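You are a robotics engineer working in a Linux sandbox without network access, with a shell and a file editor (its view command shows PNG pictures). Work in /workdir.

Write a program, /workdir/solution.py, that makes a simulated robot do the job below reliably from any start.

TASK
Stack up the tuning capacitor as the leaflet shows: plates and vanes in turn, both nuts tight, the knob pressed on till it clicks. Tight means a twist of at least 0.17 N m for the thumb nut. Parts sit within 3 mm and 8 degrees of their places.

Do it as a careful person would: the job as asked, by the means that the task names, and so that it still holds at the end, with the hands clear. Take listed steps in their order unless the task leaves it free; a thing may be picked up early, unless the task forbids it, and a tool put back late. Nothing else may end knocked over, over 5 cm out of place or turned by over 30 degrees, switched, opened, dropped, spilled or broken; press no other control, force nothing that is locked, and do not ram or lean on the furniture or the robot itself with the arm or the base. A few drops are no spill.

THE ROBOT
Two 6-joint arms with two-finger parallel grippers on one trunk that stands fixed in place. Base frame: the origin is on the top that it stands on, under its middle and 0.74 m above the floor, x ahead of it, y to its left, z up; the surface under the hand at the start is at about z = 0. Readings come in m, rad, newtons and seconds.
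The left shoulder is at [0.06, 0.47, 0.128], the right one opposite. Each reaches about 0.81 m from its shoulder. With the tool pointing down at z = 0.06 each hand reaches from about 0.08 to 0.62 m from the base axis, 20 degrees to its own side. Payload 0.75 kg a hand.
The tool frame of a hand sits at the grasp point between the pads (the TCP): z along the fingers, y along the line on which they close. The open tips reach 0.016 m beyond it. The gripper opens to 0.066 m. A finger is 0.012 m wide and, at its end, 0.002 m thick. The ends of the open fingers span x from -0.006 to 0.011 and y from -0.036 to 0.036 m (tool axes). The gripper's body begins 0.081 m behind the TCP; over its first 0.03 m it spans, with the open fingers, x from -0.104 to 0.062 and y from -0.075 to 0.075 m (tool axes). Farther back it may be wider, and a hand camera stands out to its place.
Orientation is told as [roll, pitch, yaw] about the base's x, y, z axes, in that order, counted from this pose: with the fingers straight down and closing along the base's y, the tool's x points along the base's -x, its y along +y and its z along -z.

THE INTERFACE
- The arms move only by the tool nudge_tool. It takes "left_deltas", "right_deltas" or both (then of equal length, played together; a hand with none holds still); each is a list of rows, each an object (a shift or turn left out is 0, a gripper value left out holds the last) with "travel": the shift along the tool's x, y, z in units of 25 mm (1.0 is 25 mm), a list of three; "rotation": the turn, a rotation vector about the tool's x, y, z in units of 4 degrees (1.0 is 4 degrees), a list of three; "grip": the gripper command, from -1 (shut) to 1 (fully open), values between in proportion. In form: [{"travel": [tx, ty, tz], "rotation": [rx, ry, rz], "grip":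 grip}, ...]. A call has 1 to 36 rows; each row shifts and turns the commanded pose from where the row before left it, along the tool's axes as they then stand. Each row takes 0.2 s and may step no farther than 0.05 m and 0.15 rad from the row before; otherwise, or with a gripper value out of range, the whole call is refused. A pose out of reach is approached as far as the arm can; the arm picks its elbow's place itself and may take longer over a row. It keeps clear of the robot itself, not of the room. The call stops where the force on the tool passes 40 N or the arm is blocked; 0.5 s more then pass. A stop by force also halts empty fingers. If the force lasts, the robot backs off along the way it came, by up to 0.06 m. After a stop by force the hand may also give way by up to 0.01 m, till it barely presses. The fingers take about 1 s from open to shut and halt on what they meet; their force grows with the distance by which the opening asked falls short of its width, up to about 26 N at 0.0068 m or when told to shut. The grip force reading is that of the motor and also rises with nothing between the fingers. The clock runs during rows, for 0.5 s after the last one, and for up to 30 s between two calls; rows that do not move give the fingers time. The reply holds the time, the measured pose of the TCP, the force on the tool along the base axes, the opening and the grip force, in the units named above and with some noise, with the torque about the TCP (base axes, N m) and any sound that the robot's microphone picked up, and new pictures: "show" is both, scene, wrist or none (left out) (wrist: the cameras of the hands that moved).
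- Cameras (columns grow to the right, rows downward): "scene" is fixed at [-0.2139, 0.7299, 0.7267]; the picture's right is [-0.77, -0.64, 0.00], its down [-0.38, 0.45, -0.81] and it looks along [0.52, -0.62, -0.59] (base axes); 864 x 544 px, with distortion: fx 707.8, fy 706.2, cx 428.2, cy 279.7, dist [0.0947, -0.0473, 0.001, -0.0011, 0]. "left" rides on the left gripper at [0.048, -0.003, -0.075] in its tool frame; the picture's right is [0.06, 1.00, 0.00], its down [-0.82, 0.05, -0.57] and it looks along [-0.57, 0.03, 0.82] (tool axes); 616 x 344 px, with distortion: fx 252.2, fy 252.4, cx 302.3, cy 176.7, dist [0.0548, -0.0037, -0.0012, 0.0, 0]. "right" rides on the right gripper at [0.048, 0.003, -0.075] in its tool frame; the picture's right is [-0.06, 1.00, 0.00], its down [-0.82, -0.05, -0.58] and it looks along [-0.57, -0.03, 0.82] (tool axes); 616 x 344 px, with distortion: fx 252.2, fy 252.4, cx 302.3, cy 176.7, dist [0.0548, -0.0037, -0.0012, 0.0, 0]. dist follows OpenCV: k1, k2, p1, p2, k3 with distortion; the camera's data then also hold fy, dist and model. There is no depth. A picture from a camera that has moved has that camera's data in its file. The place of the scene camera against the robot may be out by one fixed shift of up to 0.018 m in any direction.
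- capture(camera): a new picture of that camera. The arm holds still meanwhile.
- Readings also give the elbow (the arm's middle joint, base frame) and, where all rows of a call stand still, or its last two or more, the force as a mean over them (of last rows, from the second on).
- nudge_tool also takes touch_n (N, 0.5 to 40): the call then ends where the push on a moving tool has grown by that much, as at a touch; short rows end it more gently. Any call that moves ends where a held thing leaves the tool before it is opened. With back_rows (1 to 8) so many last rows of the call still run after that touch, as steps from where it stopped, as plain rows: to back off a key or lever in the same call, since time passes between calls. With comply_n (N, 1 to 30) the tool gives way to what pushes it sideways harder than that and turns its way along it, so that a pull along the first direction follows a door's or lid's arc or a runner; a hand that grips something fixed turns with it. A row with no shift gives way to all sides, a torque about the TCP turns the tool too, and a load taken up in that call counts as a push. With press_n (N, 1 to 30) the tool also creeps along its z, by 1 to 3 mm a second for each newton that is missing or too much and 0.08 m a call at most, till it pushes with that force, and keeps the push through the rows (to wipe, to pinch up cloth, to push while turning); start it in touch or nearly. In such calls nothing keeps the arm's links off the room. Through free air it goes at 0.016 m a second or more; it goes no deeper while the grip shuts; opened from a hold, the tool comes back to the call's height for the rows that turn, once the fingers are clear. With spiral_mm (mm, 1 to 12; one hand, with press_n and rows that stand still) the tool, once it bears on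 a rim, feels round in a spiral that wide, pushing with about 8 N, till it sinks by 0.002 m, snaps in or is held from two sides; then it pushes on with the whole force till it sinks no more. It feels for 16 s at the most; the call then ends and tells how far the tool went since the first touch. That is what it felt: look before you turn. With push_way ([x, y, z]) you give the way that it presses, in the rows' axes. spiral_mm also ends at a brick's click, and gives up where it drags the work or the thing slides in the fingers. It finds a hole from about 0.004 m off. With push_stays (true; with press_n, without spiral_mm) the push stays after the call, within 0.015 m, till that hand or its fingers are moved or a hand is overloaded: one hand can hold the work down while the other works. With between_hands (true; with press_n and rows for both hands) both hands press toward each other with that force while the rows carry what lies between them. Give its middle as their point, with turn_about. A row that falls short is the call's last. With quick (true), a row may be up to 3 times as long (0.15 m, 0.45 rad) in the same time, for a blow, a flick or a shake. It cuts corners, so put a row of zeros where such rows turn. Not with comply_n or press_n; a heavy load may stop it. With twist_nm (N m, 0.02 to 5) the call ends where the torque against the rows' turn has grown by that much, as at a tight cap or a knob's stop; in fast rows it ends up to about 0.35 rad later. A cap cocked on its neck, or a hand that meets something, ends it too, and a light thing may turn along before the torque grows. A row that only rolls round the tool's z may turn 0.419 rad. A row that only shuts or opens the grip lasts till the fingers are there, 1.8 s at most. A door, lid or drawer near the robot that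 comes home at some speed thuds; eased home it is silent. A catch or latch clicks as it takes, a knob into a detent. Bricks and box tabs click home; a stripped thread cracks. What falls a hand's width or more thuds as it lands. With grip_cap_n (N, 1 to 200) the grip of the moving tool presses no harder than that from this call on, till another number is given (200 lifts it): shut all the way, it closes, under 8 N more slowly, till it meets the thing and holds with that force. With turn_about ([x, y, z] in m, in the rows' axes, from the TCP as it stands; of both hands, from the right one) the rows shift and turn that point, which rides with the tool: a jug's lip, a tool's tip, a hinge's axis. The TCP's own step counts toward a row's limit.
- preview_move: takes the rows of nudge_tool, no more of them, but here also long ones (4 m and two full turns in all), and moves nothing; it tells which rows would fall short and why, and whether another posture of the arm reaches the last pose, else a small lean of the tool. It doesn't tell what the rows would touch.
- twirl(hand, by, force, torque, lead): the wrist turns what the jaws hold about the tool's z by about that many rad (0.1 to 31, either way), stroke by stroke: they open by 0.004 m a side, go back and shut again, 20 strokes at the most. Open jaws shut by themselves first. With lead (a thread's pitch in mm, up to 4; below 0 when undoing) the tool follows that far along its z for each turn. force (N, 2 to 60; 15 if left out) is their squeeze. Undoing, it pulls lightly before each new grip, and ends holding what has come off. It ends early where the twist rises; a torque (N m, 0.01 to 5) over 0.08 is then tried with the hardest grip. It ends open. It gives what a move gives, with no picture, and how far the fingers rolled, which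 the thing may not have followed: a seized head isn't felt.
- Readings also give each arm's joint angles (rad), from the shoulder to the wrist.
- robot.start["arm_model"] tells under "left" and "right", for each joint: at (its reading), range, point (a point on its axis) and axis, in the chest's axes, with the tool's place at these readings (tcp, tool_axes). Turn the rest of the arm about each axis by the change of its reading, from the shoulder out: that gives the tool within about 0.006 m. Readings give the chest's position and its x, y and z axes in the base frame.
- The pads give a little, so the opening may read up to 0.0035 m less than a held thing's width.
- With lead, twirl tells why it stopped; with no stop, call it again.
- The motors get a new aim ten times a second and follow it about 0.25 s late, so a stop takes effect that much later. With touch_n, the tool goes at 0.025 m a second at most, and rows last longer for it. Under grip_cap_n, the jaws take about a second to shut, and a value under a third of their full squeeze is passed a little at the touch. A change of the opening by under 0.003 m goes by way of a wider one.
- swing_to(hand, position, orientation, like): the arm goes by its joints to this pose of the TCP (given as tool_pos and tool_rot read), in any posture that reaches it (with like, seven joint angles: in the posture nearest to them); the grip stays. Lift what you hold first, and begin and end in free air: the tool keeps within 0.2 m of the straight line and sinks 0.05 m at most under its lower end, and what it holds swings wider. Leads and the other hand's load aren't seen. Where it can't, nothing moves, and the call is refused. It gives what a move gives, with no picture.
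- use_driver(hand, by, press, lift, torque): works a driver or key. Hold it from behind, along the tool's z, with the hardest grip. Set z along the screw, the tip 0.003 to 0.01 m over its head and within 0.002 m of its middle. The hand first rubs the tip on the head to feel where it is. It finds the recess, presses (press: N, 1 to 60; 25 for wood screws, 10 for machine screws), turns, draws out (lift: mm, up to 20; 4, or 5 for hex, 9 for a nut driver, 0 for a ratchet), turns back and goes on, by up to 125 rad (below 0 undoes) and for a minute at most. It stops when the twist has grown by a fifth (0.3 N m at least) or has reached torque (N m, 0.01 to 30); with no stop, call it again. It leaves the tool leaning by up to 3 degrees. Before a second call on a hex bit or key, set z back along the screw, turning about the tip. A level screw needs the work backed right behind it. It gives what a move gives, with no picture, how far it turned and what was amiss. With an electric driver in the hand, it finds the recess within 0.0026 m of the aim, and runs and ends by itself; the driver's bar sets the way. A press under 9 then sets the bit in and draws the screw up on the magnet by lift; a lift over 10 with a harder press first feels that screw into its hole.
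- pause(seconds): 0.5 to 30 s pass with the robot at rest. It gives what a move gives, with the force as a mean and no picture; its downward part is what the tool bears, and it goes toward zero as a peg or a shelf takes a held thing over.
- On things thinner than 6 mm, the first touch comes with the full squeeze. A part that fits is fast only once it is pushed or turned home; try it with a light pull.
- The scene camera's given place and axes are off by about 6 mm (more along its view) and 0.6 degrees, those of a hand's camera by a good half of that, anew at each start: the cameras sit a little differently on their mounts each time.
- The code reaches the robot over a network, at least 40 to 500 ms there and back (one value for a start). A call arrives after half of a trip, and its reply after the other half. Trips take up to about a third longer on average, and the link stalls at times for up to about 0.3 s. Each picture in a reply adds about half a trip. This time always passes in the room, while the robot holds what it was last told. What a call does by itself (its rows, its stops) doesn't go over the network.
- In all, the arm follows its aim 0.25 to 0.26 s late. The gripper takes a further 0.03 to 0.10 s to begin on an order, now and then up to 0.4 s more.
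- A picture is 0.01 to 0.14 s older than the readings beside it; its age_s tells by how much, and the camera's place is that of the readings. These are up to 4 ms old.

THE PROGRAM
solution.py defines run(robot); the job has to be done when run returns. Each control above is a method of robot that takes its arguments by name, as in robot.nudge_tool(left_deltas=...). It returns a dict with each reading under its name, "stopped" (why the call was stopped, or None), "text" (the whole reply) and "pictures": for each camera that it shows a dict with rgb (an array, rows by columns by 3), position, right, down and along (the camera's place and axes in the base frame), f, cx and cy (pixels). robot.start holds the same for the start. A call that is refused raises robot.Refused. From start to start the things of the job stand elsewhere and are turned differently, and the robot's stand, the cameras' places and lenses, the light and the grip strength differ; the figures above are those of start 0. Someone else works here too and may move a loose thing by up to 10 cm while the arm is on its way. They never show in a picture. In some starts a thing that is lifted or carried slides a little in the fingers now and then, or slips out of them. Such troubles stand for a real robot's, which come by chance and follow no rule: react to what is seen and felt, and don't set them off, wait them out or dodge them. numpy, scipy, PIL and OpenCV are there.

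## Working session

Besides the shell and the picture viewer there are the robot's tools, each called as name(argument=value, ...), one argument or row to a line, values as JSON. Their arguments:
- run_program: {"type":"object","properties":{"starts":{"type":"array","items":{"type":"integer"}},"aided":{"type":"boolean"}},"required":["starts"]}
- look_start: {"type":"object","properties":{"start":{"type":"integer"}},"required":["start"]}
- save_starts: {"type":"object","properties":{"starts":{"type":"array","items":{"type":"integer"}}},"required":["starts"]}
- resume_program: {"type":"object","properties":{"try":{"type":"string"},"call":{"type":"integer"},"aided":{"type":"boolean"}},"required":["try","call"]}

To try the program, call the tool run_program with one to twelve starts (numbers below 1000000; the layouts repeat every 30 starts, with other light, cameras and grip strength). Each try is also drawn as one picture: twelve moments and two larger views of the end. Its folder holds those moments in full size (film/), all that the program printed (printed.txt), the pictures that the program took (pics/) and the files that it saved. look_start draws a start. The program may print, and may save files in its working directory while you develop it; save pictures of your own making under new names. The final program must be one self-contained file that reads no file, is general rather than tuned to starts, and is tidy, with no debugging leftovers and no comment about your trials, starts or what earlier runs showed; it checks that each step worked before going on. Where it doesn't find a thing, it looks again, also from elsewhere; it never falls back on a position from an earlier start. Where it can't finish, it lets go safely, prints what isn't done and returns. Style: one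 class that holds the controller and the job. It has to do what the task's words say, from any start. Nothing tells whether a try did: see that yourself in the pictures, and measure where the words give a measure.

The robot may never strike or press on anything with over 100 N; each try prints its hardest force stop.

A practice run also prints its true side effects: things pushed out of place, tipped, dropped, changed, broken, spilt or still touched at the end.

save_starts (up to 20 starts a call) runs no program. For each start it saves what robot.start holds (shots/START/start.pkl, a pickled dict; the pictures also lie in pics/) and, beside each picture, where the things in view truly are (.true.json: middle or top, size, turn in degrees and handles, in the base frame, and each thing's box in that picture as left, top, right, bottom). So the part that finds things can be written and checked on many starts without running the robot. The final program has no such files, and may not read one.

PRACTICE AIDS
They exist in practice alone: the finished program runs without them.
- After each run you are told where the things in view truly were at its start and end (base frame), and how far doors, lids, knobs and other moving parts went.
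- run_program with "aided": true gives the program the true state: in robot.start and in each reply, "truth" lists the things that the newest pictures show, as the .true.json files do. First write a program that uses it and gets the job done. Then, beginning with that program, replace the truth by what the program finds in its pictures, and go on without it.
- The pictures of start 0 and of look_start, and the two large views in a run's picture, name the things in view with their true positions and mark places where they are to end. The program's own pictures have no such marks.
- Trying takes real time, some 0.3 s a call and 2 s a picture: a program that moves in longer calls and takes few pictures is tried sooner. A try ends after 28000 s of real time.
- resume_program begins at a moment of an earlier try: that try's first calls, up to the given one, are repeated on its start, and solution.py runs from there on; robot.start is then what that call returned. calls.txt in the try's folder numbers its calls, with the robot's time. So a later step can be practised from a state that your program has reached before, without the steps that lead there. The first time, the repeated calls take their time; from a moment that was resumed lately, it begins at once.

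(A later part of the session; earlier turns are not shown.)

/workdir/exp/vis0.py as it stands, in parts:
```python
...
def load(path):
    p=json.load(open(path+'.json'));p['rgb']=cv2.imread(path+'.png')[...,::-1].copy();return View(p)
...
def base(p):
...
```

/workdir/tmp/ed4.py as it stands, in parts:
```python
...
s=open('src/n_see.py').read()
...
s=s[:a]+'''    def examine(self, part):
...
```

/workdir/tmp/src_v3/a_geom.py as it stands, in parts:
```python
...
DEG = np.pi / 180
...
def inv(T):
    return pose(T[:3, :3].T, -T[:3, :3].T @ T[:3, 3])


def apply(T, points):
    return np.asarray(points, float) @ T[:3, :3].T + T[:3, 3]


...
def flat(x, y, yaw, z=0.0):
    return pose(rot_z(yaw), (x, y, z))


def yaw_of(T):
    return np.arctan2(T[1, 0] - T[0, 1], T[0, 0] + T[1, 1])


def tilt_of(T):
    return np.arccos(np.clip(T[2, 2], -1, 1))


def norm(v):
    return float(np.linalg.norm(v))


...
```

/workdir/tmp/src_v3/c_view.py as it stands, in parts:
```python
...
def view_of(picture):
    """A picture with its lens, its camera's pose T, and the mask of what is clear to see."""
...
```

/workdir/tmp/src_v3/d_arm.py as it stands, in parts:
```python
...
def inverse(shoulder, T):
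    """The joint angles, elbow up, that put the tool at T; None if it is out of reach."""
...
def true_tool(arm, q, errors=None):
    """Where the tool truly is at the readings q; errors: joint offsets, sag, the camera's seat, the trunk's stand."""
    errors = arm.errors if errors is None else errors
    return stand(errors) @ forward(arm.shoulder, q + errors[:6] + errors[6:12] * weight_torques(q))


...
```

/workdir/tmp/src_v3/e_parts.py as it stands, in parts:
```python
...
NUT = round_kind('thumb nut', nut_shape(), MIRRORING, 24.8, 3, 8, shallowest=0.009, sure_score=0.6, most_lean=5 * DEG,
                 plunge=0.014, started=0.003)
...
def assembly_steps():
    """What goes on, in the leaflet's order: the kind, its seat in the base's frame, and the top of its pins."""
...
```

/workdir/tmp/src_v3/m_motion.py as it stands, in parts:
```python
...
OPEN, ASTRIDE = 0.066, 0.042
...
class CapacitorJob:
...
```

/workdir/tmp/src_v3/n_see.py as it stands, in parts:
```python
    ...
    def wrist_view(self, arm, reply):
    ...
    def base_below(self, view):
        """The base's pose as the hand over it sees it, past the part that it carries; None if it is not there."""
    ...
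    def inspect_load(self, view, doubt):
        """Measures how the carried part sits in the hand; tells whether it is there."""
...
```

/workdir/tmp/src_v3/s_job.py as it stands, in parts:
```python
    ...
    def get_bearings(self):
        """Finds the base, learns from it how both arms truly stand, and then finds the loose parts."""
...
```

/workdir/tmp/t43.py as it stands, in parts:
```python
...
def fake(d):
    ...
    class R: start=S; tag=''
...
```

View /workdir/tmp/m1.png

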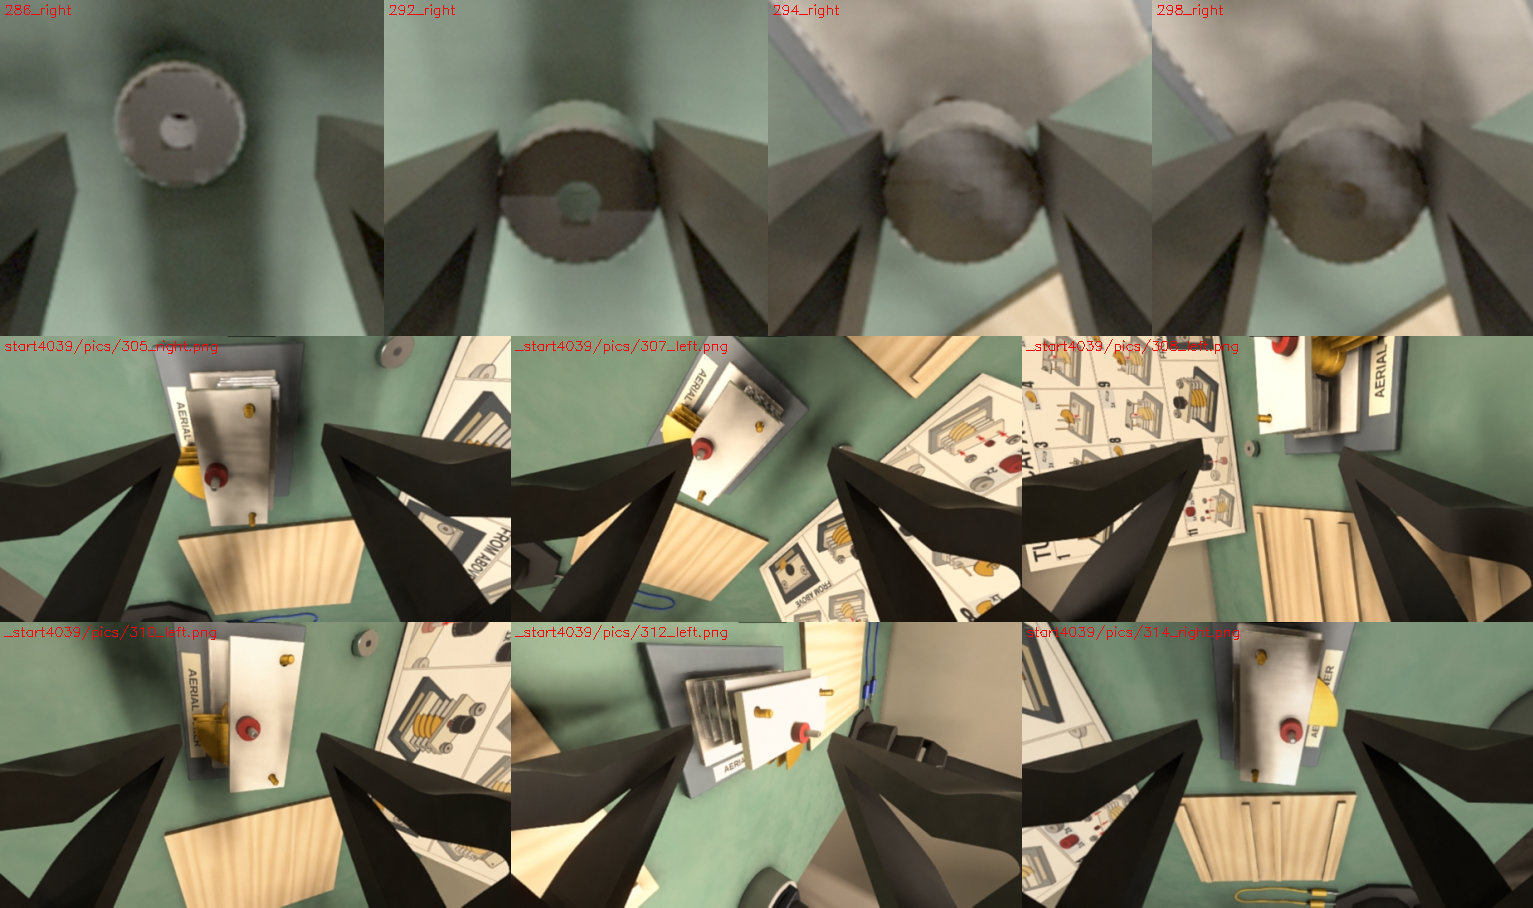

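```bash
cd /workdir && awk '$1>=215 && $1<=270' runs/041_start4039/calls.txt | tr '\n' ';'; echo; grep -c preview runs/041_start4039/calls.txt; awk '{print $4}' runs/041_start4039/calls.txt | sort | uniq -c; ls runs/041_start4039/pics | tail -2; for n in 284 286 292 294 298 305; do cat runs/041_start4039/pics/${n}_right.json | cut -c1-170; echo; done; sed -n 553,606p solution.py; sed -n 1491,1518p solution.py; sed -n 1194,1217p solution.py;  sed -n 1318,1332p solution.py; sed -n 264,276p solution.py; sed -n 626,654p solution.py; cat b.sh; cat exp/full.py
```

```text
215 577.1 s nudge_tool;216 579.2 s nudge_tool;217 581.0 s nudge_tool;218 582.2 s nudge_tool;219 586.1 s nudge_tool;220 589.2 s nudge_tool;221 589.6 s preview_move;222 591.6 s nudge_tool;223 593.8 s nudge_tool;224 596.0 s nudge_tool;225 597.8 s nudge_tool;226 599.2 s nudge_tool;227 601.8 s nudge_tool;228 604.0 s nudge_tool;229 605.6 s nudge_tool;230 608.0 s nudge_tool;231 610.2 s nudge_tool;232 612.4 s nudge_tool;233 614.6 s nudge_tool;234 616.8 s nudge_tool;235 619.0 s nudge_tool;236 621.2 s nudge_tool;237 623.4 s nudge_tool;238 625.6 s nudge_tool;239 627.3 s nudge_tool;240 628.8 s nudge_tool;241 630.4 s nudge_tool;242 632.0 s nudge_tool;243 636.1 s nudge_tool;244 637.0 s preview_move;245 638.8 s nudge_tool;246 640.9 s nudge_tool;247 643.1 s nudge_tool;248 645.4 s nudge_tool;249 647.4 s nudge_tool;250 648.8 s nudge_tool;251 651.4 s nudge_tool;252 654.0 s nudge_tool;253 655.8 s nudge_tool;254 658.2 s nudge_tool;255 660.5 s nudge_tool;256 662.5 s nudge_tool;257 664.7 s nudge_tool;258 665.9 s nudge_tool;259 668.3 s nudge_tool;260 674.6 s nudge_tool;261 676.0 s nudge_tool;262 677.6 s nudge_tool;263 679.6 s nudge_tool;264 683.5 s nudge_tool;265 687.3 s nudge_tool;266 695.2 s nudge_tool;267 702.1 s nudge_tool;268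 710.8 s nudge_tool;269 714.0 s nudge_tool;270 719.9 s nudge_tool;
18
    822 nudge_tool
     18 preview_move
     11 swing_to
915_left.json
915_left.png
{"position": [0.1153, -0.1424, 0.162], "right": [-0.9954, 0.0944, 0.0184], "down": [0.0879, 0.8157, 0.5718], "along": [0.039, 0.5707, -0.8202], "f": 252.2, "cx": 302.3, "

{"position": [0.1161, -0.1443, 0.1251], "right": [-0.9939, 0.1099, 0.006], "down": [0.0916, 0.7973, 0.5966], "along": [0.0609, 0.5934, -0.8025], "f": 252.2, "cx": 302.3, 

{"position": [0.1168, -0.1463, 0.1714], "right": [-0.994, 0.1088, 0.0062], "down": [0.0912, 0.7997, 0.5935], "along": [0.0597, 0.5905, -0.8048], "f": 252.2, "cx": 302.3, 

{"position": [0.2826, -0.0375, 0.202], "right": [-0.7431, 0.6688, 0.0239], "down": [0.5523, 0.5926, 0.5864], "along": [0.378, 0.449, -0.8097], "f": 252.2, "cx": 302.3, "c

{"position": [0.2819, -0.037, 0.1877], "right": [-0.7441, 0.6679, 0.0168], "down": [0.5474, 0.5951, 0.5883], "along": [0.3829, 0.4469, -0.8084], "f": 252.2, "cx": 302.3, 

{"position": [0.3251, 0.0449, 0.2223], "right": [0.9856, -0.1686, -0.0076], "down": [-0.1344, -0.8118, 0.5682], "along": [-0.1019, -0.559, -0.8228], "f": 252.2, "cx": 302



def kind_of(name, shape, colour, grips, holes=((0, 0),), **traits):
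    """A kind of part: how it looks, how it is gripped, where its holes are and how it wants handling."""
    points = shape.edges[:, :3] * MM
    middle = (points.min(0) + points.max(0)) / 2
    usual = dict(round=False, least_score=0.45, sure_score=0.45, most_lean=13 * DEG, aim_within=0.002, press=0.001,
                 plunge=0.017, started=0.004, flip=None)
    return Record(name=name, shape=shape, colour=colour, points=points, middle=middle, grips=grips,
                  radius=np.linalg.norm(points - middle, axis=1).max(),
                  holes=np.array([(x, y, 0) for x, y in holes]) * MM, **{**usual, **traits})


def round_kind(name, shape, colour, width, tips, touch, **traits):
    grips = [grip_at(0, 0, a, width, tips, touch) for a in np.arange(16) * np.pi / 8]
    return kind_of(name, shape, colour, grips, round=True, aim_within=0.0012, **traits)


def strip_grips(y, width, touch, places):
    """Grips across a plate; those from which the camera sees both holes cost least."""
    return [grip_at(side * x, y, heading, width, 0, touch, cost + 0.8 * (side * np.cos(heading) < 0))
            for x, cost in places.items() for side in (-1, 1) for heading in (0, np.pi)]


POSTS = ((-POST_X, 0), (POST_X, 0))
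PITCHES = np.r_[0, np.outer((8, 18, 30, 42, 54, 66, 80, 95, 115, 130, 142, 154, 170), (-1, 1)).ravel(), 180] * DEG
WHITE, STEEL = ((0.2, 1.2), (0.12, 0.3), (-0.24, -0.04)), ((-0.45, 1.2), (0.13, 0.29), (-0.28, -0.06))
BRASS, BLACK = ((-0.5, 1.2), (0.15, 0.62), (0.22, 1.4)), ((-2.2, -0.45), (0.1, 0.36), (-0.24, 0.0))
RED, MIRRORING = ((-1.3, 0.3), (0.6, 1.6), (-0.25, 0.25)), ((-0.65, 1.2), (0.14, 0.28), (-0.28, 0.01))
BASE = kind_of('base', base_shape(), WHITE, [])
BOSS_GRIPS = [grip_at(side * POST_X, 0, a, 16, 5.5, 9, 2 + 0.8 * abs(np.cos(a)), True, (0, 2.0))
              for side in (-1, 1) for a in np.arange(8) * np.pi / 4]
BLADE_GRIPS = [grip_at(14 * np.cos(a), 14 * np.sin(a), a + side * np.pi / 2, 51.9, 3.5, 9.3, abs(a) / 2)
               for a in np.arange(-60, 61, 15) * DEG for side in (-1, 1)]
PLATE_GRIPS = (strip_grips(-0.45, 44.3, 3.7, {36: 0, 27: 0.3, 45: 0.6}) + BOSS_GRIPS
               + pinch_grips(3.2, 4.3, [(x, 21.7, -np.pi / 2) for x in (0, -12, 12, -24, 24)]
                             + [(x, -22.6, np.pi / 2) for x in (-27, 27)]))
END_PLATE_GRIPS = (strip_grips(-13, 54, 4, {26: 0, 18: 0.3, 8: 0.8, 36: 3})
                   + pinch_grips(0, 8, [(x, *edge) for x in (0, -24, 24)
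                                        for edge in ((14, -np.pi / 2), (-40, np.pi / 2))]))
HUB_GRIPS = [grip_at(0, 0, a, 23.8, -1, 3, 3 * abs(np.sin(a)), True, (2.2, np.pi)) for a in np.arange(12) * np.pi / 6]
VANE_RIM = [(40 * np.cos(a), 40 * np.sin(a), a + np.pi) for a in (0, -0.6, 0.6, -1.2, 1.2)] + [(0, -27, 0), (0, 27, 0)]
VANE_GRIPS = BLADE_GRIPS + HUB_GRIPS + pinch_grips(8.6, 10, VANE_RIM)
PLATE = kind_of('plate', plate_shape(), STEEL, PLATE_GRIPS, POSTS, shallowest=0.0028, press=0.003, flip=rot_y(np.pi))
END_PLATE = kind_of('end plate', end_plate_shape(), WHITE, END_PLATE_GRIPS, POSTS, shallowest=0.005,
                    plunge=0.027, started=0.0135)
VANE = kind_of('vane', vane_shape(), BRASS, VANE_GRIPS, shallowest=0.008, flip=turn((np.pi, 0, 0)))
COLLAR = round_kind('collar', round_shape(8.65, 0.5, 10, 3.27), RED, 17.7, 2, 6, shallowest=0.007, sure_score=0.6)
NUT = round_kind('thumb nut', nut_shape(), MIRRORING, 24.8, 3, 8, shallowest=0.009, sure_score=0.6, most_lean=5 * DEG,
                 plunge=0.014, started=0.003)
KNOB = round_kind('knob', round_shape(18.6, 0.5, 20, 0), BLACK, 37.4, 6, 13, shallowest=0.014,
                  most_lean=6 * DEG, started=0.002)


    def base_below(self, view):
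        """The base's pose as the hand over it sees it, past the part that it carries; None if it is not there."""
        load = view.arm.load
        covers = [] if load is None else [(load.kind.shape, inv(camera_seat(view.arm)) @ load.T)]
        expected = inv(view.T) @ self.base
        sigma = (0.003, 0.003, 0.001, 0.004, 0.004, 0.03)
        for span, turns, least in ((12, 1, 0.5), (40, 4, 0.65)):
            guesses = [expected @ flat(0, 0, yaw) for yaw in np.arange(-turns, turns + 1) * 0.035]
            fit = best_fit(view, stacked_shape(self.stack), guesses, span, sigma, covers, 2)
            if fit is not None and fit.score > least and fit.count > 25:
                seen = view.T @ fit.T
                if fit.count > 50 and np.linalg.norm(apply(seen, PINS) - apply(self.base, PINS), axis=1).max() > 0.005:
                    self.base = flat(*seen[:2, 3], yaw_of(seen))
                return seen
        return None

    def base_beside(self, arm, above):
        """The base's pose, seen from beside the pose above, for a carried part may hide it; the hand ends at above."""
        seen = None
        self.retreat(arm, above, still=0)
        for aside in (0.08, -0.08):
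            q = readings_for(arm, shift(z=0.02) @ above @ shift(y=aside))
            if seen is None and q is not None and self.clearance(arm, q, arm.width, arm.load) > 0.008:
                self.move(arm, [q], still=3, show='wrist')
                seen = self.base_below(self.wrist_view(arm, self.reply))
                self.retreat(arm, above, still=0)
        return seen

    def settle(self, arm, q, points, tolerance):
        """Comes down onto the readings q again and again till the tool's points lie within tolerance in x and y."""
        wanted = apply(true_tool(arm, q), points)
        aim = q - DROOP * weight_torques(q) + LAG
        for attempt in range(12):
            back = aim - LAG - (0.012, 0.025, 0.02, 0.025, 0.025, 0.025)
            if not self.send(arm, [back, back, aim], stride=0.012):
                return False
            miss = apply(true_tool(arm, arm.q), points) - wanted
            if np.linalg.norm(miss[:, :2], axis=1).max() < tolerance * (1 + 0.08 * attempt) and abs(miss[0, 2]) < 0.004:
                break
            aim = aim + (q - arm.q) / (attempt + 1.3)
        return True

    def can_follow(self, arm, readings):
        """Whether the controller, which keeps clear of the robot's own body, would go through these readings."""
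        rows = rows_between([forward(arm.shoulder, q) for q in (arm.aim, *readings)])
        return 'fall short' not in self.robot.preview_move(**{arm.hand + '_deltas': rows})['text']

    def set_grip(self, arm, width):
        return self.send(arm, [], still=2, grip=width)

    # ------------------------------------------------------------ keeping clear

    def look(self, arm, q=None, **options):
        """Travels to q, if given, and takes a picture with the hand's camera."""
        if q is None or not self.travel(arm, q, show='wrist', still=2, **options):
            self.send(arm, [], still=1 + 2 * bool(options), show='wrist', **options)
        return self.wrist_view(arm, self.reply)

    def wrist_view(self, arm, reply):
        view = view_of(reply['pictures'][arm.hand])
        view.arm, view.q, view.width = arm, arm.q, arm.width
        view.T = true_tool(arm, arm.q) @ camera_seat(arm)
        mask_fingers(view, camera_seat(arm), max(arm.width, 0.002))
        view.mat = mat_mask(view)
        view.mat_colour = np.log(np.median(view.image[view.mat], 0) + 4) if view.mat.any() else np.log(np.full(3, 100))
        return view



def nut_shape():
    """A knurled disc on a boss; its flank mirrors the mat, so its lower rim counts for less."""
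    shape = new_shape(True)
    add_rod(shape, (0, 0), 12.1, 4, 13, 0, 3)
    add_rod(shape, (0, 0), 6.8, 0, 4, 0, 1)
    for radius, count, z, facing in ((12.1, 44, 13, 1), (12.1, 24, 4, -1), (6.8, 28, 0, -1),
                                     (3.33, 18, 13, 0), (3.33, 14, 0, 0)):
        add_rim(shape, [arc((0, 0), radius, count)], z, facing)
    return shape


def assembly_steps():
    """What goes on, in the leaflet's order: the kind, its seat in the base's frame, and the top of its pins."""
    posts, shaft = (0, POST_Y * MM), (0, SHAFT_Y * MM)
    steps = []
    for level in range(4):
        steps.append(Record(kind=PLATE, seat=shift(*posts, DECK + level * PITCH), mouth=POST_TOP))
        steps.append(Record(kind=VANE, seat=shift(*shaft, DECK + level * PITCH), mouth=SHAFT_TOP))
    top = DECK + 4 * PITCH
    steps.append(Record(kind=END_PLATE, seat=shift(*posts, top), mouth=SHAFT_TOP))
    steps.append(Record(kind=COLLAR, seat=shift(*shaft, top + 8 * MM), mouth=SHAFT_TOP))
    for side in (-1, 1):
        steps.append(Record(kind=NUT, seat=shift(side * POST_X * MM, POST_Y * MM, top + 8 * MM), mouth=POST_TOP))
    steps.append(Record(kind=KNOB, seat=shift(*shaft, top + 18 * MM), mouth=SHAFT_TOP))
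    return steps


def stacked_shape(steps):
    """The base, hidden in part by what has been put on it."""
    def grown(inside, x, y):
        return lambda u, v: inside(u - x, v - y) + 0.6

    shape = base_shape()
    for step in steps:
        x, y, z = step.seat[:3, 3] / MM
        shape.slabs += [(z0 + z, z1 + z, grown(inside, x, y)) for z0, z1, inside in step.kind.shape.slabs]
        shape.rods += [(u + x, v + y, r + 0.6, z0 + z, z1 + z, 0) for u, v, r, z0, z1, _ in step.kind.shape.rods]
    return shape


#!/bin/bash
cd /workdir; cat src/*.py exp/dbg.py exp/$1.py > solution.py; python3 -m py_compile solution.py
def nut_truth(j,step):
    p=apply(j.base,step.seat[:3,3]);return [(t['centre'][2],t['yaw'],t['tilt']) for t in j.reply.get('truth') or [] if t['name']=='thumb nut' and norm(t['centre'][:2]-p[:2])<.02]
def stack_truth(j):
    j.say('TRUTH',sorted(near_truth(j,KINDS),key=lambda t:t[1][2])[-2:])
CapacitorJob.nut_truth=nut_truth;CapacitorJob.stack_truth=stack_truth;CapacitorJob.dbg_show={'show':'wrist'}
def run(robot):
    import traceback
    spy=Spy(robot);j=CapacitorJob(spy);spy.job=j;spy.cap=2800
    try: j.run()
    except BaseException: j.say(traceback.format_exc());print(traceback.format_exc())
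    finally: spy.save()
```

```bash
cd /workdir && cat tmp/t47.py; sed -n 1098,1193p solution.py; sed -n 1380,1426p solution.py; sed -n 754,784p solution.py; sed -n 804,815p solution.py; sed -n 2160,2163p solution.py; sed -n 2377,2401p solution.py; ls runs/041_start4039/pics | grep png | awk -F_ '$1<=130' | tr '\n' ' '; grep -n "POST_TOP\b.*=\|^POST_X\|^DECK" solution.py | head -4; sed -n 199,218p solution.py; sed -n 247,257p solution.py
```

```text
# RUN: lowest modelled clearances at all picture poses + unusual waist angles
exec(open('tmp/t43.py').read())
for d in sys.argv[1:]:
    j=fake(d);j.find_parts=lambda V,l:None;j.clear_map=lambda:None;j.get_bearings();out=[]
    for a in j.arms:
        for f in j.F[a.hand]:
            p=json.load(open(f+'.json'));p['rgb']=np.zeros((8,8,3));q=inverse(a.shoulder,view_of(p).T@inv(a.seat))
            out.append((round(float(j.clearance(a,q,.03,None,False)),3),os.path.basename(f),round(float(q[0]),1)))
    print(d,sorted(out)[:3])
class CapacitorJob:
    def __init__(self, robot):
        self.robot = robot
        self.arms = [self.new_arm('left', (-1, 1, 1, -1, 1, -1)), self.new_arm('right', (1, 1, 1, 1, 1, 1))]
        self.reply, self.sounds = None, ''
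        self.note(robot.start)
        self.sightings, self.marks = [], []
        self.base, self.base_fresh, self.base_placed = None, False, None
        self.leaflet = None
        self.back_wall, self.side_wall, self.table_edge = 0.68, -0.6, 0.6
        self.mat = np.zeros(GRID.shape[:2], bool)
        self.parts, self.spares, self.lost, self.stack = [], [], [], []
        self.searches, self.fallen = itertools.cycle(SEARCHES), False

    def new_arm(self, hand, signs):
        start = self.robot.start
        shoulder = np.add(start['chest position'], start['arm_model'][hand]['point'][1])
        seat = inv(read_pose(start, hand)) @ view_of(start['pictures'][hand]).T
        q = inverse(shoulder, read_pose(start, hand))
        return Record(hand=hand, shoulder=shoulder, signs=np.array(signs), side=np.sign(shoulder[1]), seat=seat,
                      seat_score=0.0, errors=np.zeros(21), q=q, aim=q, aim_known=False,
                      width=0.0, strength=15.0, load=None)

    # ------------------------------------------------------------ moving

    def note(self, reply):
        self.reply = reply
        self.sounds += str(reply.get('heard') or '')
        for arm in self.arms:
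            angles = np.delete(reply[arm.hand + '_joint angles'], 2) * arm.signs
            finer = inverse(arm.shoulder, read_pose(reply, arm.hand))
            arm.q = finer if finer is not None and np.abs(finer - angles).max() < 0.02 else angles
            arm.width = reply[arm.hand + '_grip_width']
            arm.strength = max(arm.strength, reply[arm.hand + '_grasp_force'])
        return reply

    def swing(self, arm, q):
        """Swings to the joint angles q, which also makes the commanded pose known again."""
        aim = q - DROOP * weight_torques(q)
        T = forward(arm.shoulder, aim)
        try:
            self.note(self.robot.swing_to(hand=arm.hand, position=T[:3, 3].tolist(),
                                          orientation=Rotation.from_matrix(T[:3, :3] @ DOWN).as_euler('xyz').tolist(),
                                          like=np.insert(aim * arm.signs, 2, 0).tolist()))
        except self.robot.Refused:
            return
        arm.aim_known = not self.reply['stopped']
        arm.aim = aim if arm.aim_known else arm.q

    def play(self, arm, rows, aim, grip, **options):
        """Runs rows that bring the motors' aim to these joint angles; tells whether the arm went unhindered."""
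        if grip is not None:
            rows[0] = {**rows[0], 'grip': float(np.clip(2 * grip / OPEN - 1, -1, 1))}
        for first in range(0, len(rows), 36):
            chosen = options if first + 36 >= len(rows) else {k: v for k, v in options.items() if k != 'show'}
            self.note(self.robot.nudge_tool(**{arm.hand + '_deltas': rows[first:first + 36]}, **chosen))
            if self.reply['stopped'] or 'out of reach' in self.reply['text']:
                arm.aim, arm.aim_known = arm.q, False
                if arm.load is not None and 'left the tool' in (self.reply['stopped'] or ''):
                    self.give_up_load(arm)
                return False
        arm.aim, arm.aim_known = (arm.q, False) if 'press_n' in options else (aim, arm.aim_known)
        return True

    def send(self, arm, aims, stride=0.04, still=1, grip=None, **options):
        """Leads the motors' aim through these joint angles."""
        path = [arm.aim]
        for aim in aims:
            path += joint_steps(arm.shoulder, path[-1], aim, stride, min(0.135, 5 * stride))
        path += path[-1:] * still
        return self.play(arm, rows_between([forward(arm.shoulder, q) for q in path]), path[-1], grip, **options)

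    def roll(self, arm, to, grip=None, step=0.4, **options):
        """Sets the grip, if given, and then rolls the hand about its fingers to this angle of the last joint."""
        count = int(abs(to - arm.aim[5]) / step) + 1
        rows = [{'travel': [0, 0, 0]}] * (grip is not None)
        rows += [{'rotation': [0, 0, float(to - arm.aim[5]) / count / (4 * DEG)]}] * count
        return self.play(arm, rows, np.r_[arm.aim[:5], to], grip, **options)

    def move(self, arm, readings, **options):
        """Goes through these joint readings, aiming beyond each for the joints' sag and friction."""
        aims, before = [], arm.q
        for q in readings:
            aims.append(q - DROOP * weight_torques(q) + LAG * np.clip((q - before) / 0.002, -1, 1))
            before = q
        return self.send(arm, aims, **options)

    def slide(self, arm, start, end, step=0.01, **options):
        """Moves the tool along the straight line between two poses, as far as that is in reach."""
        count = int(np.ceil(norm(end[:3, 3] - start[:3, 3]) / step + 1e-9))
        readings = [readings_for(arm, between(start, end, share)) for share in np.arange(1, count + 1) / count]
        return self.move(arm, [q for q in readings if q is not None] or [arm.q], **options)

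    def retreat(self, arm, end, **options):
        return self.slide(arm, true_tool(arm, arm.q), end, **options)

    def sight_fingers(self, view):
        """Measures how the camera sits on the hand from the outline of the open fingers."""
        arm, shape, given = view.arm, finger_shape(view.width), inv(view.arm.seat)
        bare = Record(**{**vars(view), 'clear': np.pad(np.ones_like(view.clear)[4:-4, 4:-4], 4), 'responses': None})
        guesses = [shift(x, y, z) @ given for x, y in itertools.product((-0.006, 0, 0.006), repeat=2)
                   for z in np.arange(-10, 11) * 0.0025]
        fits = [fit_shape(bare, shape, T, [0.01] * 3 + [0.005] * 3, (5, 4, 3, 2, 2, 1.5), prior=given)
                for T in search(bare, shape, guesses, 10, 8)]
        fit = max(fits, key=lambda fit: fit.score)
        if fit.score > max(0.6, arm.seat_score):
            arm.errors[12:18], arm.seat_score = twist_of(inv(fit.T) @ given), fit.score
            self.sightings = [s for s in self.sightings if s.arm is not arm or s.mark is not None]
            self.sightings.append(sighting_of(view, fit, None, [0.00006] * 3 + [0.0006] * 3))

    def sight_base(self, view, doubt):
        """Fits the base in a wrist view, where it is expected within doubt (m); None if it is not there."""
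        T = inv(view.T) @ self.base
        steps = (-1, 0, 1) if doubt > 0.006 else (0,)
        guesses = [turned_about(T @ shift(z=0.5 * doubt * z), BASE.middle, turn(np.array(tip) * min(2 * doubt, 0.06)))
                   for z in steps for tip in itertools.product(steps, repeat=3)]
        span = min(doubt * view.f[0] / norm(T[:3, 3]) * 1.5 + 3, 60)
        fit = best_fit(view, stacked_shape(self.stack), guesses, span, [0.01] * 3 + [0.1] * 3)
        return fit if fit is not None and fit.score > 0.5 and fit.count > 60 else None

    def calibrate(self, arm, count, doubt):
        """Looks at the base from count sides, and learns from that where the base, the tool and the camera are."""
        self.make_way(arm)
        taken, good = [], 0
        while good < count and len(taken) < 2 + 2 * good:
            target = apply(self.base, (0, 0, 0.03))
            options = (self.viewpoints(arm, target, 0.22, 20 * DEG, 0.015 + doubt)
                       or self.viewpoints(arm, target, 0.3, 30 * DEG, 0.015 + doubt))
            if not options:
                break
            taken.append(next_viewpoint(options, taken).q)
            view = self.look(arm, taken[-1], grip=OPEN)
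            if arm.seat_score < 0.88:
                self.sight_fingers(view)
            fit = self.sight_base(view, doubt)
            if fit is not None:
                self.sightings.append(sighting_of(view, fit, len(self.marks) - 1, [0.0003] * 3 + [0.002] * 3))
                self.marks = adjust(self.arms, self.sightings, self.marks)
                self.base = self.marks[-1]
                good += 1
                doubt = max(0.005, doubt / 2.2)
        return good >= min(count, 3)

def adjust(arms, sightings, marks):
    """Finds the arms' errors and the poses of the marks that best explain the sightings of marks and fingers."""
    def unpack(x):
        return ({arm.hand: np.r_[e, x[36:39]] for arm, e in zip(arms, x[:36].reshape(2, 18))},
                [flat(*T[:2, 3], yaw_of(T)) @ twist(d) for T, d in zip(marks, x[39:].reshape(-1, 6))])

    def misfit(x):
        errors, placed = unpack(x)
        seats = {arm.hand: camera_seat(arm, errors[arm.hand]) for arm in arms}
        out = [x / spread]
        for s in sightings:
            seen = seats[s.arm.hand] @ s.T
            if s.mark is not None:
                seen = inv(placed[s.mark]) @ true_tool(s.arm, s.q, errors[s.arm.hand]) @ seen
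            r = s.weight @ twist_of(seen)
            out.append(r / (1 + r @ r / 30) ** 0.25)
        return np.concatenate(out)

    spread = np.r_[ERROR_SPREAD, ERROR_SPREAD, STAND_SPREAD, np.tile(FLAT_SPREAD, len(marks))]
    start = np.r_[arms[0].errors[:18], arms[1].errors, np.zeros(6 * len(marks))]
    errors, placed = unpack(least_squares(misfit, start, x_scale=np.minimum(spread, 0.01), ftol=1e-4, max_nfev=25).x)
    for arm in arms:
        arm.errors = errors[arm.hand]
    return placed


def sighting_of(view, fit, mark, slack):
    weight = np.linalg.cholesky(np.linalg.inv(covariance(fit, slack))).T
    return Record(arm=view.arm, q=view.q, T=fit.T, mark=mark, weight=weight)


def best_fit(view, shape, guesses, span, sigma, covers=(), keep=5):
    """The best of the fits that start from the most promising of these guesses (camera frame)."""
    fits = [fit_shape(view, shape, T, sigma, (5, 4, 3, 2, 2, 1.5), covers)
            for T in search(view, shape, guesses, span, keep, covers)]
    return max(fits, key=lambda fit: fit.score * min(fit.count, 40), default=None)


def plainer(plain, free):
    """A round thing's lean is hard to see: the fit with the lean as expected wins unless it is clearly worse."""
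    return plain if free is None or plain is not None and plain.score > free.score - 0.09 else free


    def mark_base(self, T):
        self.base = flat(*T[:2, 3], yaw_of(T))
        self.marks.append(self.base)

    def get_bearings(self):
        """Finds the base, learns from it how both arms truly stand, and then finds the loose parts."""
        for arm in self.arms:
            self.sight_fingers(self.look(arm, grip=OPEN))
        for turned in (0.0, 0.4, -0.4):
            views = self.survey(turned)
            self.map_table(views)
            if self.find_base(views) and all(self.calibrate(arm, 4, 0.025) for arm in self.arms[::-1]):
                self.map_table(views)
                self.find_parts(views, 0.5)
                self.clear_map()
                return
        raise Unfinished('the base was not found')

    def find_base_again(self):
        """Measures the base anew: near where it should be, or else wherever it turns up on the table."""
        self.mark_base(self.base)
        arms = sorted(self.arms, key=lambda arm: norm(true_tool(arm, arm.q)[:3, 3] - self.base[:3, 3]))
        for turned in (None, 0.0, 0.4, -0.4):
            found = turned is None or self.find_base(self.survey(turned))
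            if found and all(self.calibrate(arm, 2, 0.02) for arm in arms):
                self.base_fresh = True
                return
        raise Unfinished('the base was lost from sight')

000_left.png 000_right.png 000_scene.png 001_left.png 002_right.png 007_left.png 008_left.png 010_left.png 011_left.png 013_left.png 014_left.png 017_right.png 019_right.png 020_right.png 022_right.png 023_right.png 026_right.png 029_right.png 032_right.png 035_right.png 038_left.png 041_left.png 046_left.png 047_left.png 060_right.png 063_right.png 065_left.png 068_left.png 071_right.png 074_right.png 078_right.png 081_right.png 085_right.png 090_right.png 091_right.png 093_right.png 099_right.png 101_right.png 104_right.png 109_right.png 112_left.png 114_left.png 119_left.png 121_left.png 128_left.png 196:POST_X, POST_Y, SHAFT_Y = 48.0, 13.75, -12.21
537:POST_TOP, SHAFT_TOP, SQUARE_TOP, DECK, PITCH = 91.8 * MM, 102 * MM, 71 * MM, 22.8 * MM, 12 * MM
def base_shape():
    shape = new_shape()
    slab, ceramic = (-78.36, 78.36, -60.78, 60.28), (-61.84, 61.84, -34.12, 37.57)
    add_slab(shape, rectangle(*slab, 40, 30), 10.3, 16.1, within(*slab))
    add_slab(shape, rectangle(*ceramic, 40, 24), 16.1, 22.8, within(*ceramic))
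    add_rim(shape, rectangle(-50.1, 50.1, -57.4, -41.1, 24, 6), 16.3)
    for side in (-1, 1):
        add_rod(shape, (side * POST_X, POST_Y), 2.82, 22.8, 90.2, 0, 20)
        add_rim(shape, [arc((side * POST_X, POST_Y), 2.82, 12)], 22.8, -1)
        add_rim(shape, [arc((side * POST_X, POST_Y), 2.1, 12)], 91.8)
    half = 3.93
    add_rod(shape, (0, SHAFT_Y), half, 22.8, 70, 0, 0)
    add_rod(shape, (0, SHAFT_Y), 2.89, 72, 100, 0, 12)
    add_rim(shape, rectangle(-half, half, SHAFT_Y - half, SHAFT_Y + half, 3, 3), 22.8, -1)
    for x in (-half, half):
        for y in (SHAFT_Y - half, SHAFT_Y + half):
            add_line(shape, (x, y, 26), (x, y, 66), 10)
    return shape


def end_plate_shape():
    """The ceramic end plate; its origin lies midway under its two post holes."""
    shape = new_shape()
    body = (-60, 60, -40, 14)
    add_slab(shape, rectangle(*body, 40, 18), 0, 8, within(*body))
    for centre in ((-POST_X, 0), (POST_X, 0), (0, SHAFT_Y - POST_Y)):
        add_rim(shape, [arc(centre, 3.65, 12)], 8)
        add_rim(shape, [arc(centre, 3.65, 12)], 0)
    return shape
```

```bash
cd /workdir && cat tmp/t43.py; cat > tmp/t51.py <<'E'
exec(open('tmp/t43.py').read())
import pickle,cv2
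d='runs/041_start4039'
j=fake(d);j.find_parts=lambda V,l:None;j.clear_map=lambda:None;j.get_bearings()
print('base',j.base[:3,3],yaw_of(j.base)/DEG)
def V(n,width):
    a=[a for a in j.arms if n.endswith(a.hand)][0]
    p=json.load(open(f'{d}/pics/{n}.json'));p['rgb']=cv2.imread(f'{d}/pics/{n}.png')[:,:,::-1].copy()
    a.q=inverse(a.shoulder,view_of(p).T@inv(a.seat));a.width=width
    return CapacitorJob.wrist_view(j,a,{'pictures':{a.hand:p}})
pickle.dump([a.errors for a in j.arms],open('tmp/e4039.pkl','wb'))
steps=assembly_steps();R=j.arms[1]
j.base=flat(0.298,-0.039,-98*DEG)
def show(n,w,k):
    j.stack=steps[:k];v=V(n,w);b0=j.base.copy();s=j.base_below(v)
    print(n,None if s is None else (s[:3,3].round(4),round(yaw_of(s)/DEG,1),'post',apply(s,steps[10].seat[:3,3]).round(4)),'changed' if norm(b0-j.base)>1e-9 else '')
    return v,s
show('257_left',OPEN,9);show('283_right',OPEN,10);show('305_right',OPEN,10);show('310_left',OPEN,10);show('314_right',OPEN,10)
g=NUT.grips[0]
R.load=Record(kind=NUT,T=inv(g.T),width=.024)
for n in ('292_right','294_right','298_right'):
    v=V(n,.024);ok=j.inspect_load(v,.004);T=true_tool(R,R.q)@R.load.T
    print(n,ok,R.load.T[:3,3].round(4),R.load.T[:3,2].round(3),'nut at',T[:3,3].round(4),tilt_of(T)/DEG)
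    if n!='292_right': b=j.base.copy();show(n,.024,10);j.base=b
E
time python tmp/t51.py
```

```text
# replay get_bearings on recorded pictures -> tmp/sv/RUN.pkl (errors, base, survey picture names)
exec(open('tmp/v.py').read())
CapacitorJob.say=lambda s,*a: None
def fake(d):
    n=int(d.split('start')[1]);S=dict(pickle.load(open(f'shots/{n%30}/start.pkl','rb')))
    class R: start=S; tag=''
    j=CapacitorJob(R);j.n=n
    F={h:sorted(f[:-4] for f in glob.glob(f'runs/{d}/pics/*_{h}.png'))[1:] for h in('left','right')}
    def at(arm,f):
        p=loadpic(f);arm.q=inverse(arm.shoulder,view_of(p).T@inv(arm.seat));arm.width=.066
        v=j.wrist_view(arm,{'pictures':{arm.hand:p}});v.file=f;return v
    j.at=at;j.F=F;j.look=lambda arm,q=None,**k: at(arm,F[arm.hand].pop(0));j.make_way=lambda a:None
    return j
def restored(d):
    j=fake(d);st=pickle.load(open(f'tmp/sv/{d}.pkl','rb'))
    for a,e in zip(j.arms,st['errors']): a.errors=e
    for k in 'base leaflet back_wall side_wall table_edge mat'.split(): setattr(j,k,st[k])
    return j,[j.at(j.arms['right' in os.path.basename(f)],f) for f in st['files']]
if 't43' in sys.argv[0]:
  for d in sorted(os.path.basename(f) for f in glob.glob('runs/03[25-7]_*'))[int(sys.argv[1])::2]:
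    j=fake(d);out={}
    j.find_parts=lambda V,l: out.update(files=[v.file for v in V]);j.clear_map=lambda:None
    try: j.get_bearings()
    except Exception as e: print(d,'FAIL',e);continue
    out.update(errors=[a.errors for a in j.arms],**{k:getattr(j,k) for k in 'base leaflet back_wall side_wall table_edge mat'.split()})
    pickle.dump(out,open(f'tmp/sv/{d}.pkl','wb'))
    b=[t for t in truth(j.n) if 'base' in t['name']]
    print(d,len(out['files']),b and (j.base[:2,3]-b[0]['centre'][:2]).round(3),flush=True)Traceback (most recent call last):
  File "/workdir/tmp/t51.py", line 4, in <module>
    j=fake(d);j.find_parts=lambda V,l:None;j.clear_map=lambda:None;j.get_bearings()
                                                                   ~~~~~~~~~~~~~~^^
  File "/workdir/tmp/JOB.py", line 1335, in get_bearings
    self.sight_fingers(self.look(arm, grip=OPEN))
                       ~~~~~~~~~^^^^^^^^^^^^^^^^
  File "<string>", line 12, in <lambda>
IndexError: pop from empty list

real	0m0.923s
user	0m0.540s
sys	0m0.163s
```

```bash
cd /workdir && sed -i "s/j=fake(d)/j=fake(d[5:])/" tmp/t51.py && time python tmp/t51.py
```

```text
base [ 0.3096 -0.0508 -0.0001] -92.66205115831835
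257_left (array([ 0.3014, -0.0454,  0.0017]), np.float64(-96.7), 'post', array([0.3193, 0.0035, 0.0791])) changed
283_right (array([ 0.3009, -0.0431, -0.0011]), np.float64(-97.0), 'post', array([0.3211, 0.0026, 0.0777])) 
305_right (array([ 0.3013, -0.0458,  0.0005]), np.float64(-96.8), 'post', array([0.3207, 0.0005, 0.0792])) 
310_left (array([ 0.3002, -0.0452, -0.0012]), np.float64(-97.2), 'post', array([0.3204, 0.0006, 0.0775])) 
314_right (array([ 0.301 , -0.0444,  0.0009]), np.float64(-97.3), 'post', array([0.3208, 0.0011, 0.0798])) 
292_right True [-0.0004 -0.0003  0.0231] [-0.095  0.014 -0.995] nut at [ 0.1254 -0.0936  0.0766] 4.455753722485879
294_right True [-0.0005 -0.0003  0.0232] [-0.088  0.015 -0.996] nut at [0.3189 0.0021 0.1056] 3.7649005849816968
294_right (array([ 0.3013, -0.0438, -0.0003]), np.float64(-97.0), 'post', array([0.3215, 0.002 , 0.0784])) 
298_right True [-0.0004 -0.0004  0.023 ] [-0.095  0.014 -0.995] nut at [0.3188 0.0021 0.0916] 4.197347568752025
298_right (array([ 0.3014, -0.0439, -0.0002]), np.float64(-97.0), 'post', array([0.3216, 0.0018, 0.0786])) 
real	0m8.673s
user	0m8.354s
sys	0m0.158s
```

```bash
cd /workdir && grep -n "^ASTRIDE\|ASTRIDE *[,=].*=\|^OPEN" solution.py | head -3; cat > solution.py <<'E'
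def run(robot):
    def say(tag, r):
        print(tag, r.get('right_tool_pos'), r.get('right_grip_width'), r.get('right_force'), r.get('stopped'), r.get('heard'))
        for t in r.get('truth') or []:
            if t['name'] in ('thumb nut', 'capacitor base', 'ceramic end plate'):
                print('   ', {k: v for k, v in t.items() if k not in ('box', 'size', 'boxes')})
    say('start', robot.start)
    say('look', robot.nudge_tool(right_deltas=[{'travel': [0, 0, 0]}], show='both'))
    say('open', robot.nudge_tool(right_deltas=[{'travel': [0, 0, 0], 'grip': 0.15}, {'travel': [0, 0, 0]}], show='both'))
    for k in range(2):
        say('wait', robot.nudge_tool(right_deltas=[{'travel': [0, 0, 0]}] * 3, show='both'))
E
```

```text
1091:OPEN, ASTRIDE = 0.066, 0.042
2049:                if self.clearance(arm, np.r_[q[:5], side * angle], ASTRIDE, None, False) <= 0.005:
```

resume_program(
  try="041_start4039",
  call=257,
  aided=true,
)

```text
start 4039: the program ran to its end; ended at 670 s after 4 calls; force stops 0; side effects: none; picture: runs/042_start4039/film.png
truly, at the start (base frame, m): capacitor base middle [0.305, -0.047, 0.051], turned -92.0 degrees; notched plate middle [0.214, 0.388, 0.018], turned 83.0 degrees; notched plate middle [0.141, 0.054, 0.006], turned -103.0 degrees; notched plate middle [0.378, 0.11, 0.013], turned -89.0 degrees; notched plate middle [0.322, 0.395, 0.008], turned 34.0 degrees; ceramic end plate middle [0.464, 0.286, 0.016], turned -137.0 degrees; brass vane middle [0.112, -0.198, 0.006], turned 158.0 degrees; brass vane middle [0.362, -0.393, 0.015], turned 19.0 degrees; brass vane middle [0.261, -0.242, 0.015], turned 10.0 degrees; brass vane middle [0.234, -0.412, 0.015], turned -170.0 degrees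; red collar middle [0.336, -0.16, 0.005], turned -37.0 degrees; thumb nut middle [0.442, 0.011, 0.007], turned -70.0 degrees; thumb nut middle [0.123, -0.088, 0.007], turned -177.0 degrees; fluted black knob middle [0.618, -0.325, 0.01], turned 50.0 degrees; yellow test lead middle [0.319, 0.42, 0.003]; red test lead middle [0.319, 0.53, 0.003]
truly, at the end (base frame, m): capacitor base middle [0.296, -0.041, 0.051], turned -97.0 degrees; notched plate middle [0.31, -0.042, 0.064], turned -97.0 degrees; notched plate middle [0.31, -0.042, 0.053], turned -97.0 degrees; notched plate middle [0.31, -0.042, 0.041], turned -97.0 degrees; ceramic end plate middle [0.297, -0.042, 0.075], turned -97.0 degrees; brass vane middle [0.282, -0.054, 0.053], turned -97.0 degrees; brass vane middle [0.283, -0.053, 0.041], turned -97.0 degrees; brass vane middle [0.282, -0.053, 0.029], turned -97.0 degrees; brass vane middle [0.282, -0.054, 0.065], turned -97.0 degrees; red collar middle [0.284, -0.04, 0.084], turned -12.0 degrees; thumb nut middle [0.303, 0.007, 0.091], turned 76.0 degrees; fluted black knob middle [0.618, -0.325, 0.01], turned 50.0 degrees; plate board middle [0.32, 0.22, 0.008], turned -90.0 degrees; leaflet middle [0.589, -0.061, 0.133], turned -91.0 degrees; yellow test lead middle [0.32, 0.419, 0.003]; yellow plug middle [0.197, 0.394, 0.007], turned -95.0 degrees
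start [0.3126, 0.0012, 0.1139] 0.0421 [-1.5, -2.6, -1.5] None None
    {'name': 'capacitor base', 'centre': [0.296, -0.041, 0.051], 'yaw': -97.0, 'tilt': 0, 'foot_top_z': [0.0, 0.102]}
    {'name': 'ceramic end plate', 'centre': [0.297, -0.042, 0.075], 'yaw': -97.0, 'tilt': 0, 'foot_top_z': [0.07, 0.079]}
    {'name': 'thumb nut', 'centre': [0.442, 0.011, 0.007], 'yaw': -70.0, 'tilt': 0, 'foot_top_z': [0.0, 0.013]}
    {'name': 'thumb nut', 'centre': [0.303, 0.007, 0.091], 'yaw': 75.0, 'tilt': 90, 'foot_top_z': [0.075, 0.107]}
look [0.3126, 0.0012, 0.1139] 0.0421 [-1.6, -2.4, -0.8] None None
    {'name': 'capacitor base', 'centre': [0.296, -0.041, 0.051], 'yaw': -97.0, 'tilt': 0, 'foot_top_z': [0.0, 0.102]}
    {'name': 'ceramic end plate', 'centre': [0.297, -0.042, 0.075], 'yaw': -97.0, 'tilt': 0, 'foot_top_z': [0.07, 0.079]}
    {'name': 'thumb nut', 'centre': [0.303, 0.007, 0.091], 'yaw': 76.0, 'tilt': 90, 'foot_top_z': [0.075, 0.107]}
open [0.3132, 0.002, 0.1135] 0.0377 [0.2, 1.8, -0.1] None None
    {'name': 'capacitor base', 'centre': [0.296, -0.041, 0.051], 'yaw': -97.0, 'tilt': 0, 'foot_top_z': [0.0, 0.102]}
    {'name': 'ceramic end plate', 'centre': [0.297, -0.042, 0.075], 'yaw': -97.0, 'tilt': 0, 'foot_top_z': [0.07, 0.079]}
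    {'name': 'thumb nut', 'centre': [0.303, 0.007, 0.091], 'yaw': 76.0, 'tilt': 90, 'foot_top_z': [0.075, 0.107]}
wait [0.3131, 0.0019, 0.1134] 0.0377 [0.9, 0.6, -0.5] None None
    {'name': 'capacitor base', 'centre': [0.296, -0.041, 0.051], 'yaw': -97.0, 'tilt': 0, 'foot_top_z': [0.0, 0.102]}
    {'name': 'ceramic end plate', 'centre': [0.297, -0.042, 0.075], 'yaw': -97.0, 'tilt': 0, 'foot_top_z': [0.07, 0.079]}
    {'name': 'thumb nut', 'centre': [0.303, 0.007, 0.091], 'yaw': 76.0, 'tilt': 90, 'foot_top_z': [0.075, 0.107]}
wait [0.3131, 0.0019, 0.1134] 0.0377 [0.2, 1.4, -0.1] None None
    {'name': 'capacitor base', 'centre': [0.296, -0.041, 0.051], 'yaw': -97.0, 'tilt': 0, 'foot_top_z': [0.0, 0.102]}
    {'name': 'ceramic end plate', 'centre': [0.297, -0.042, 0.075], 'yaw': -97.0, 'tilt': 0, 'foot_top_z': [0.07, 0.079]}
    {'name': 'thumb nut', 'centre': [0.303, 0.007, 0.091], 'yaw': 76.0, 'tilt': 90, 'foot_top_z': [0.075, 0.107]}
```

```bash
cd /workdir && cp tmp/final_v3.py solution.py && ls runs | tail -2
```

```text
041_start4046
042_start4039
```

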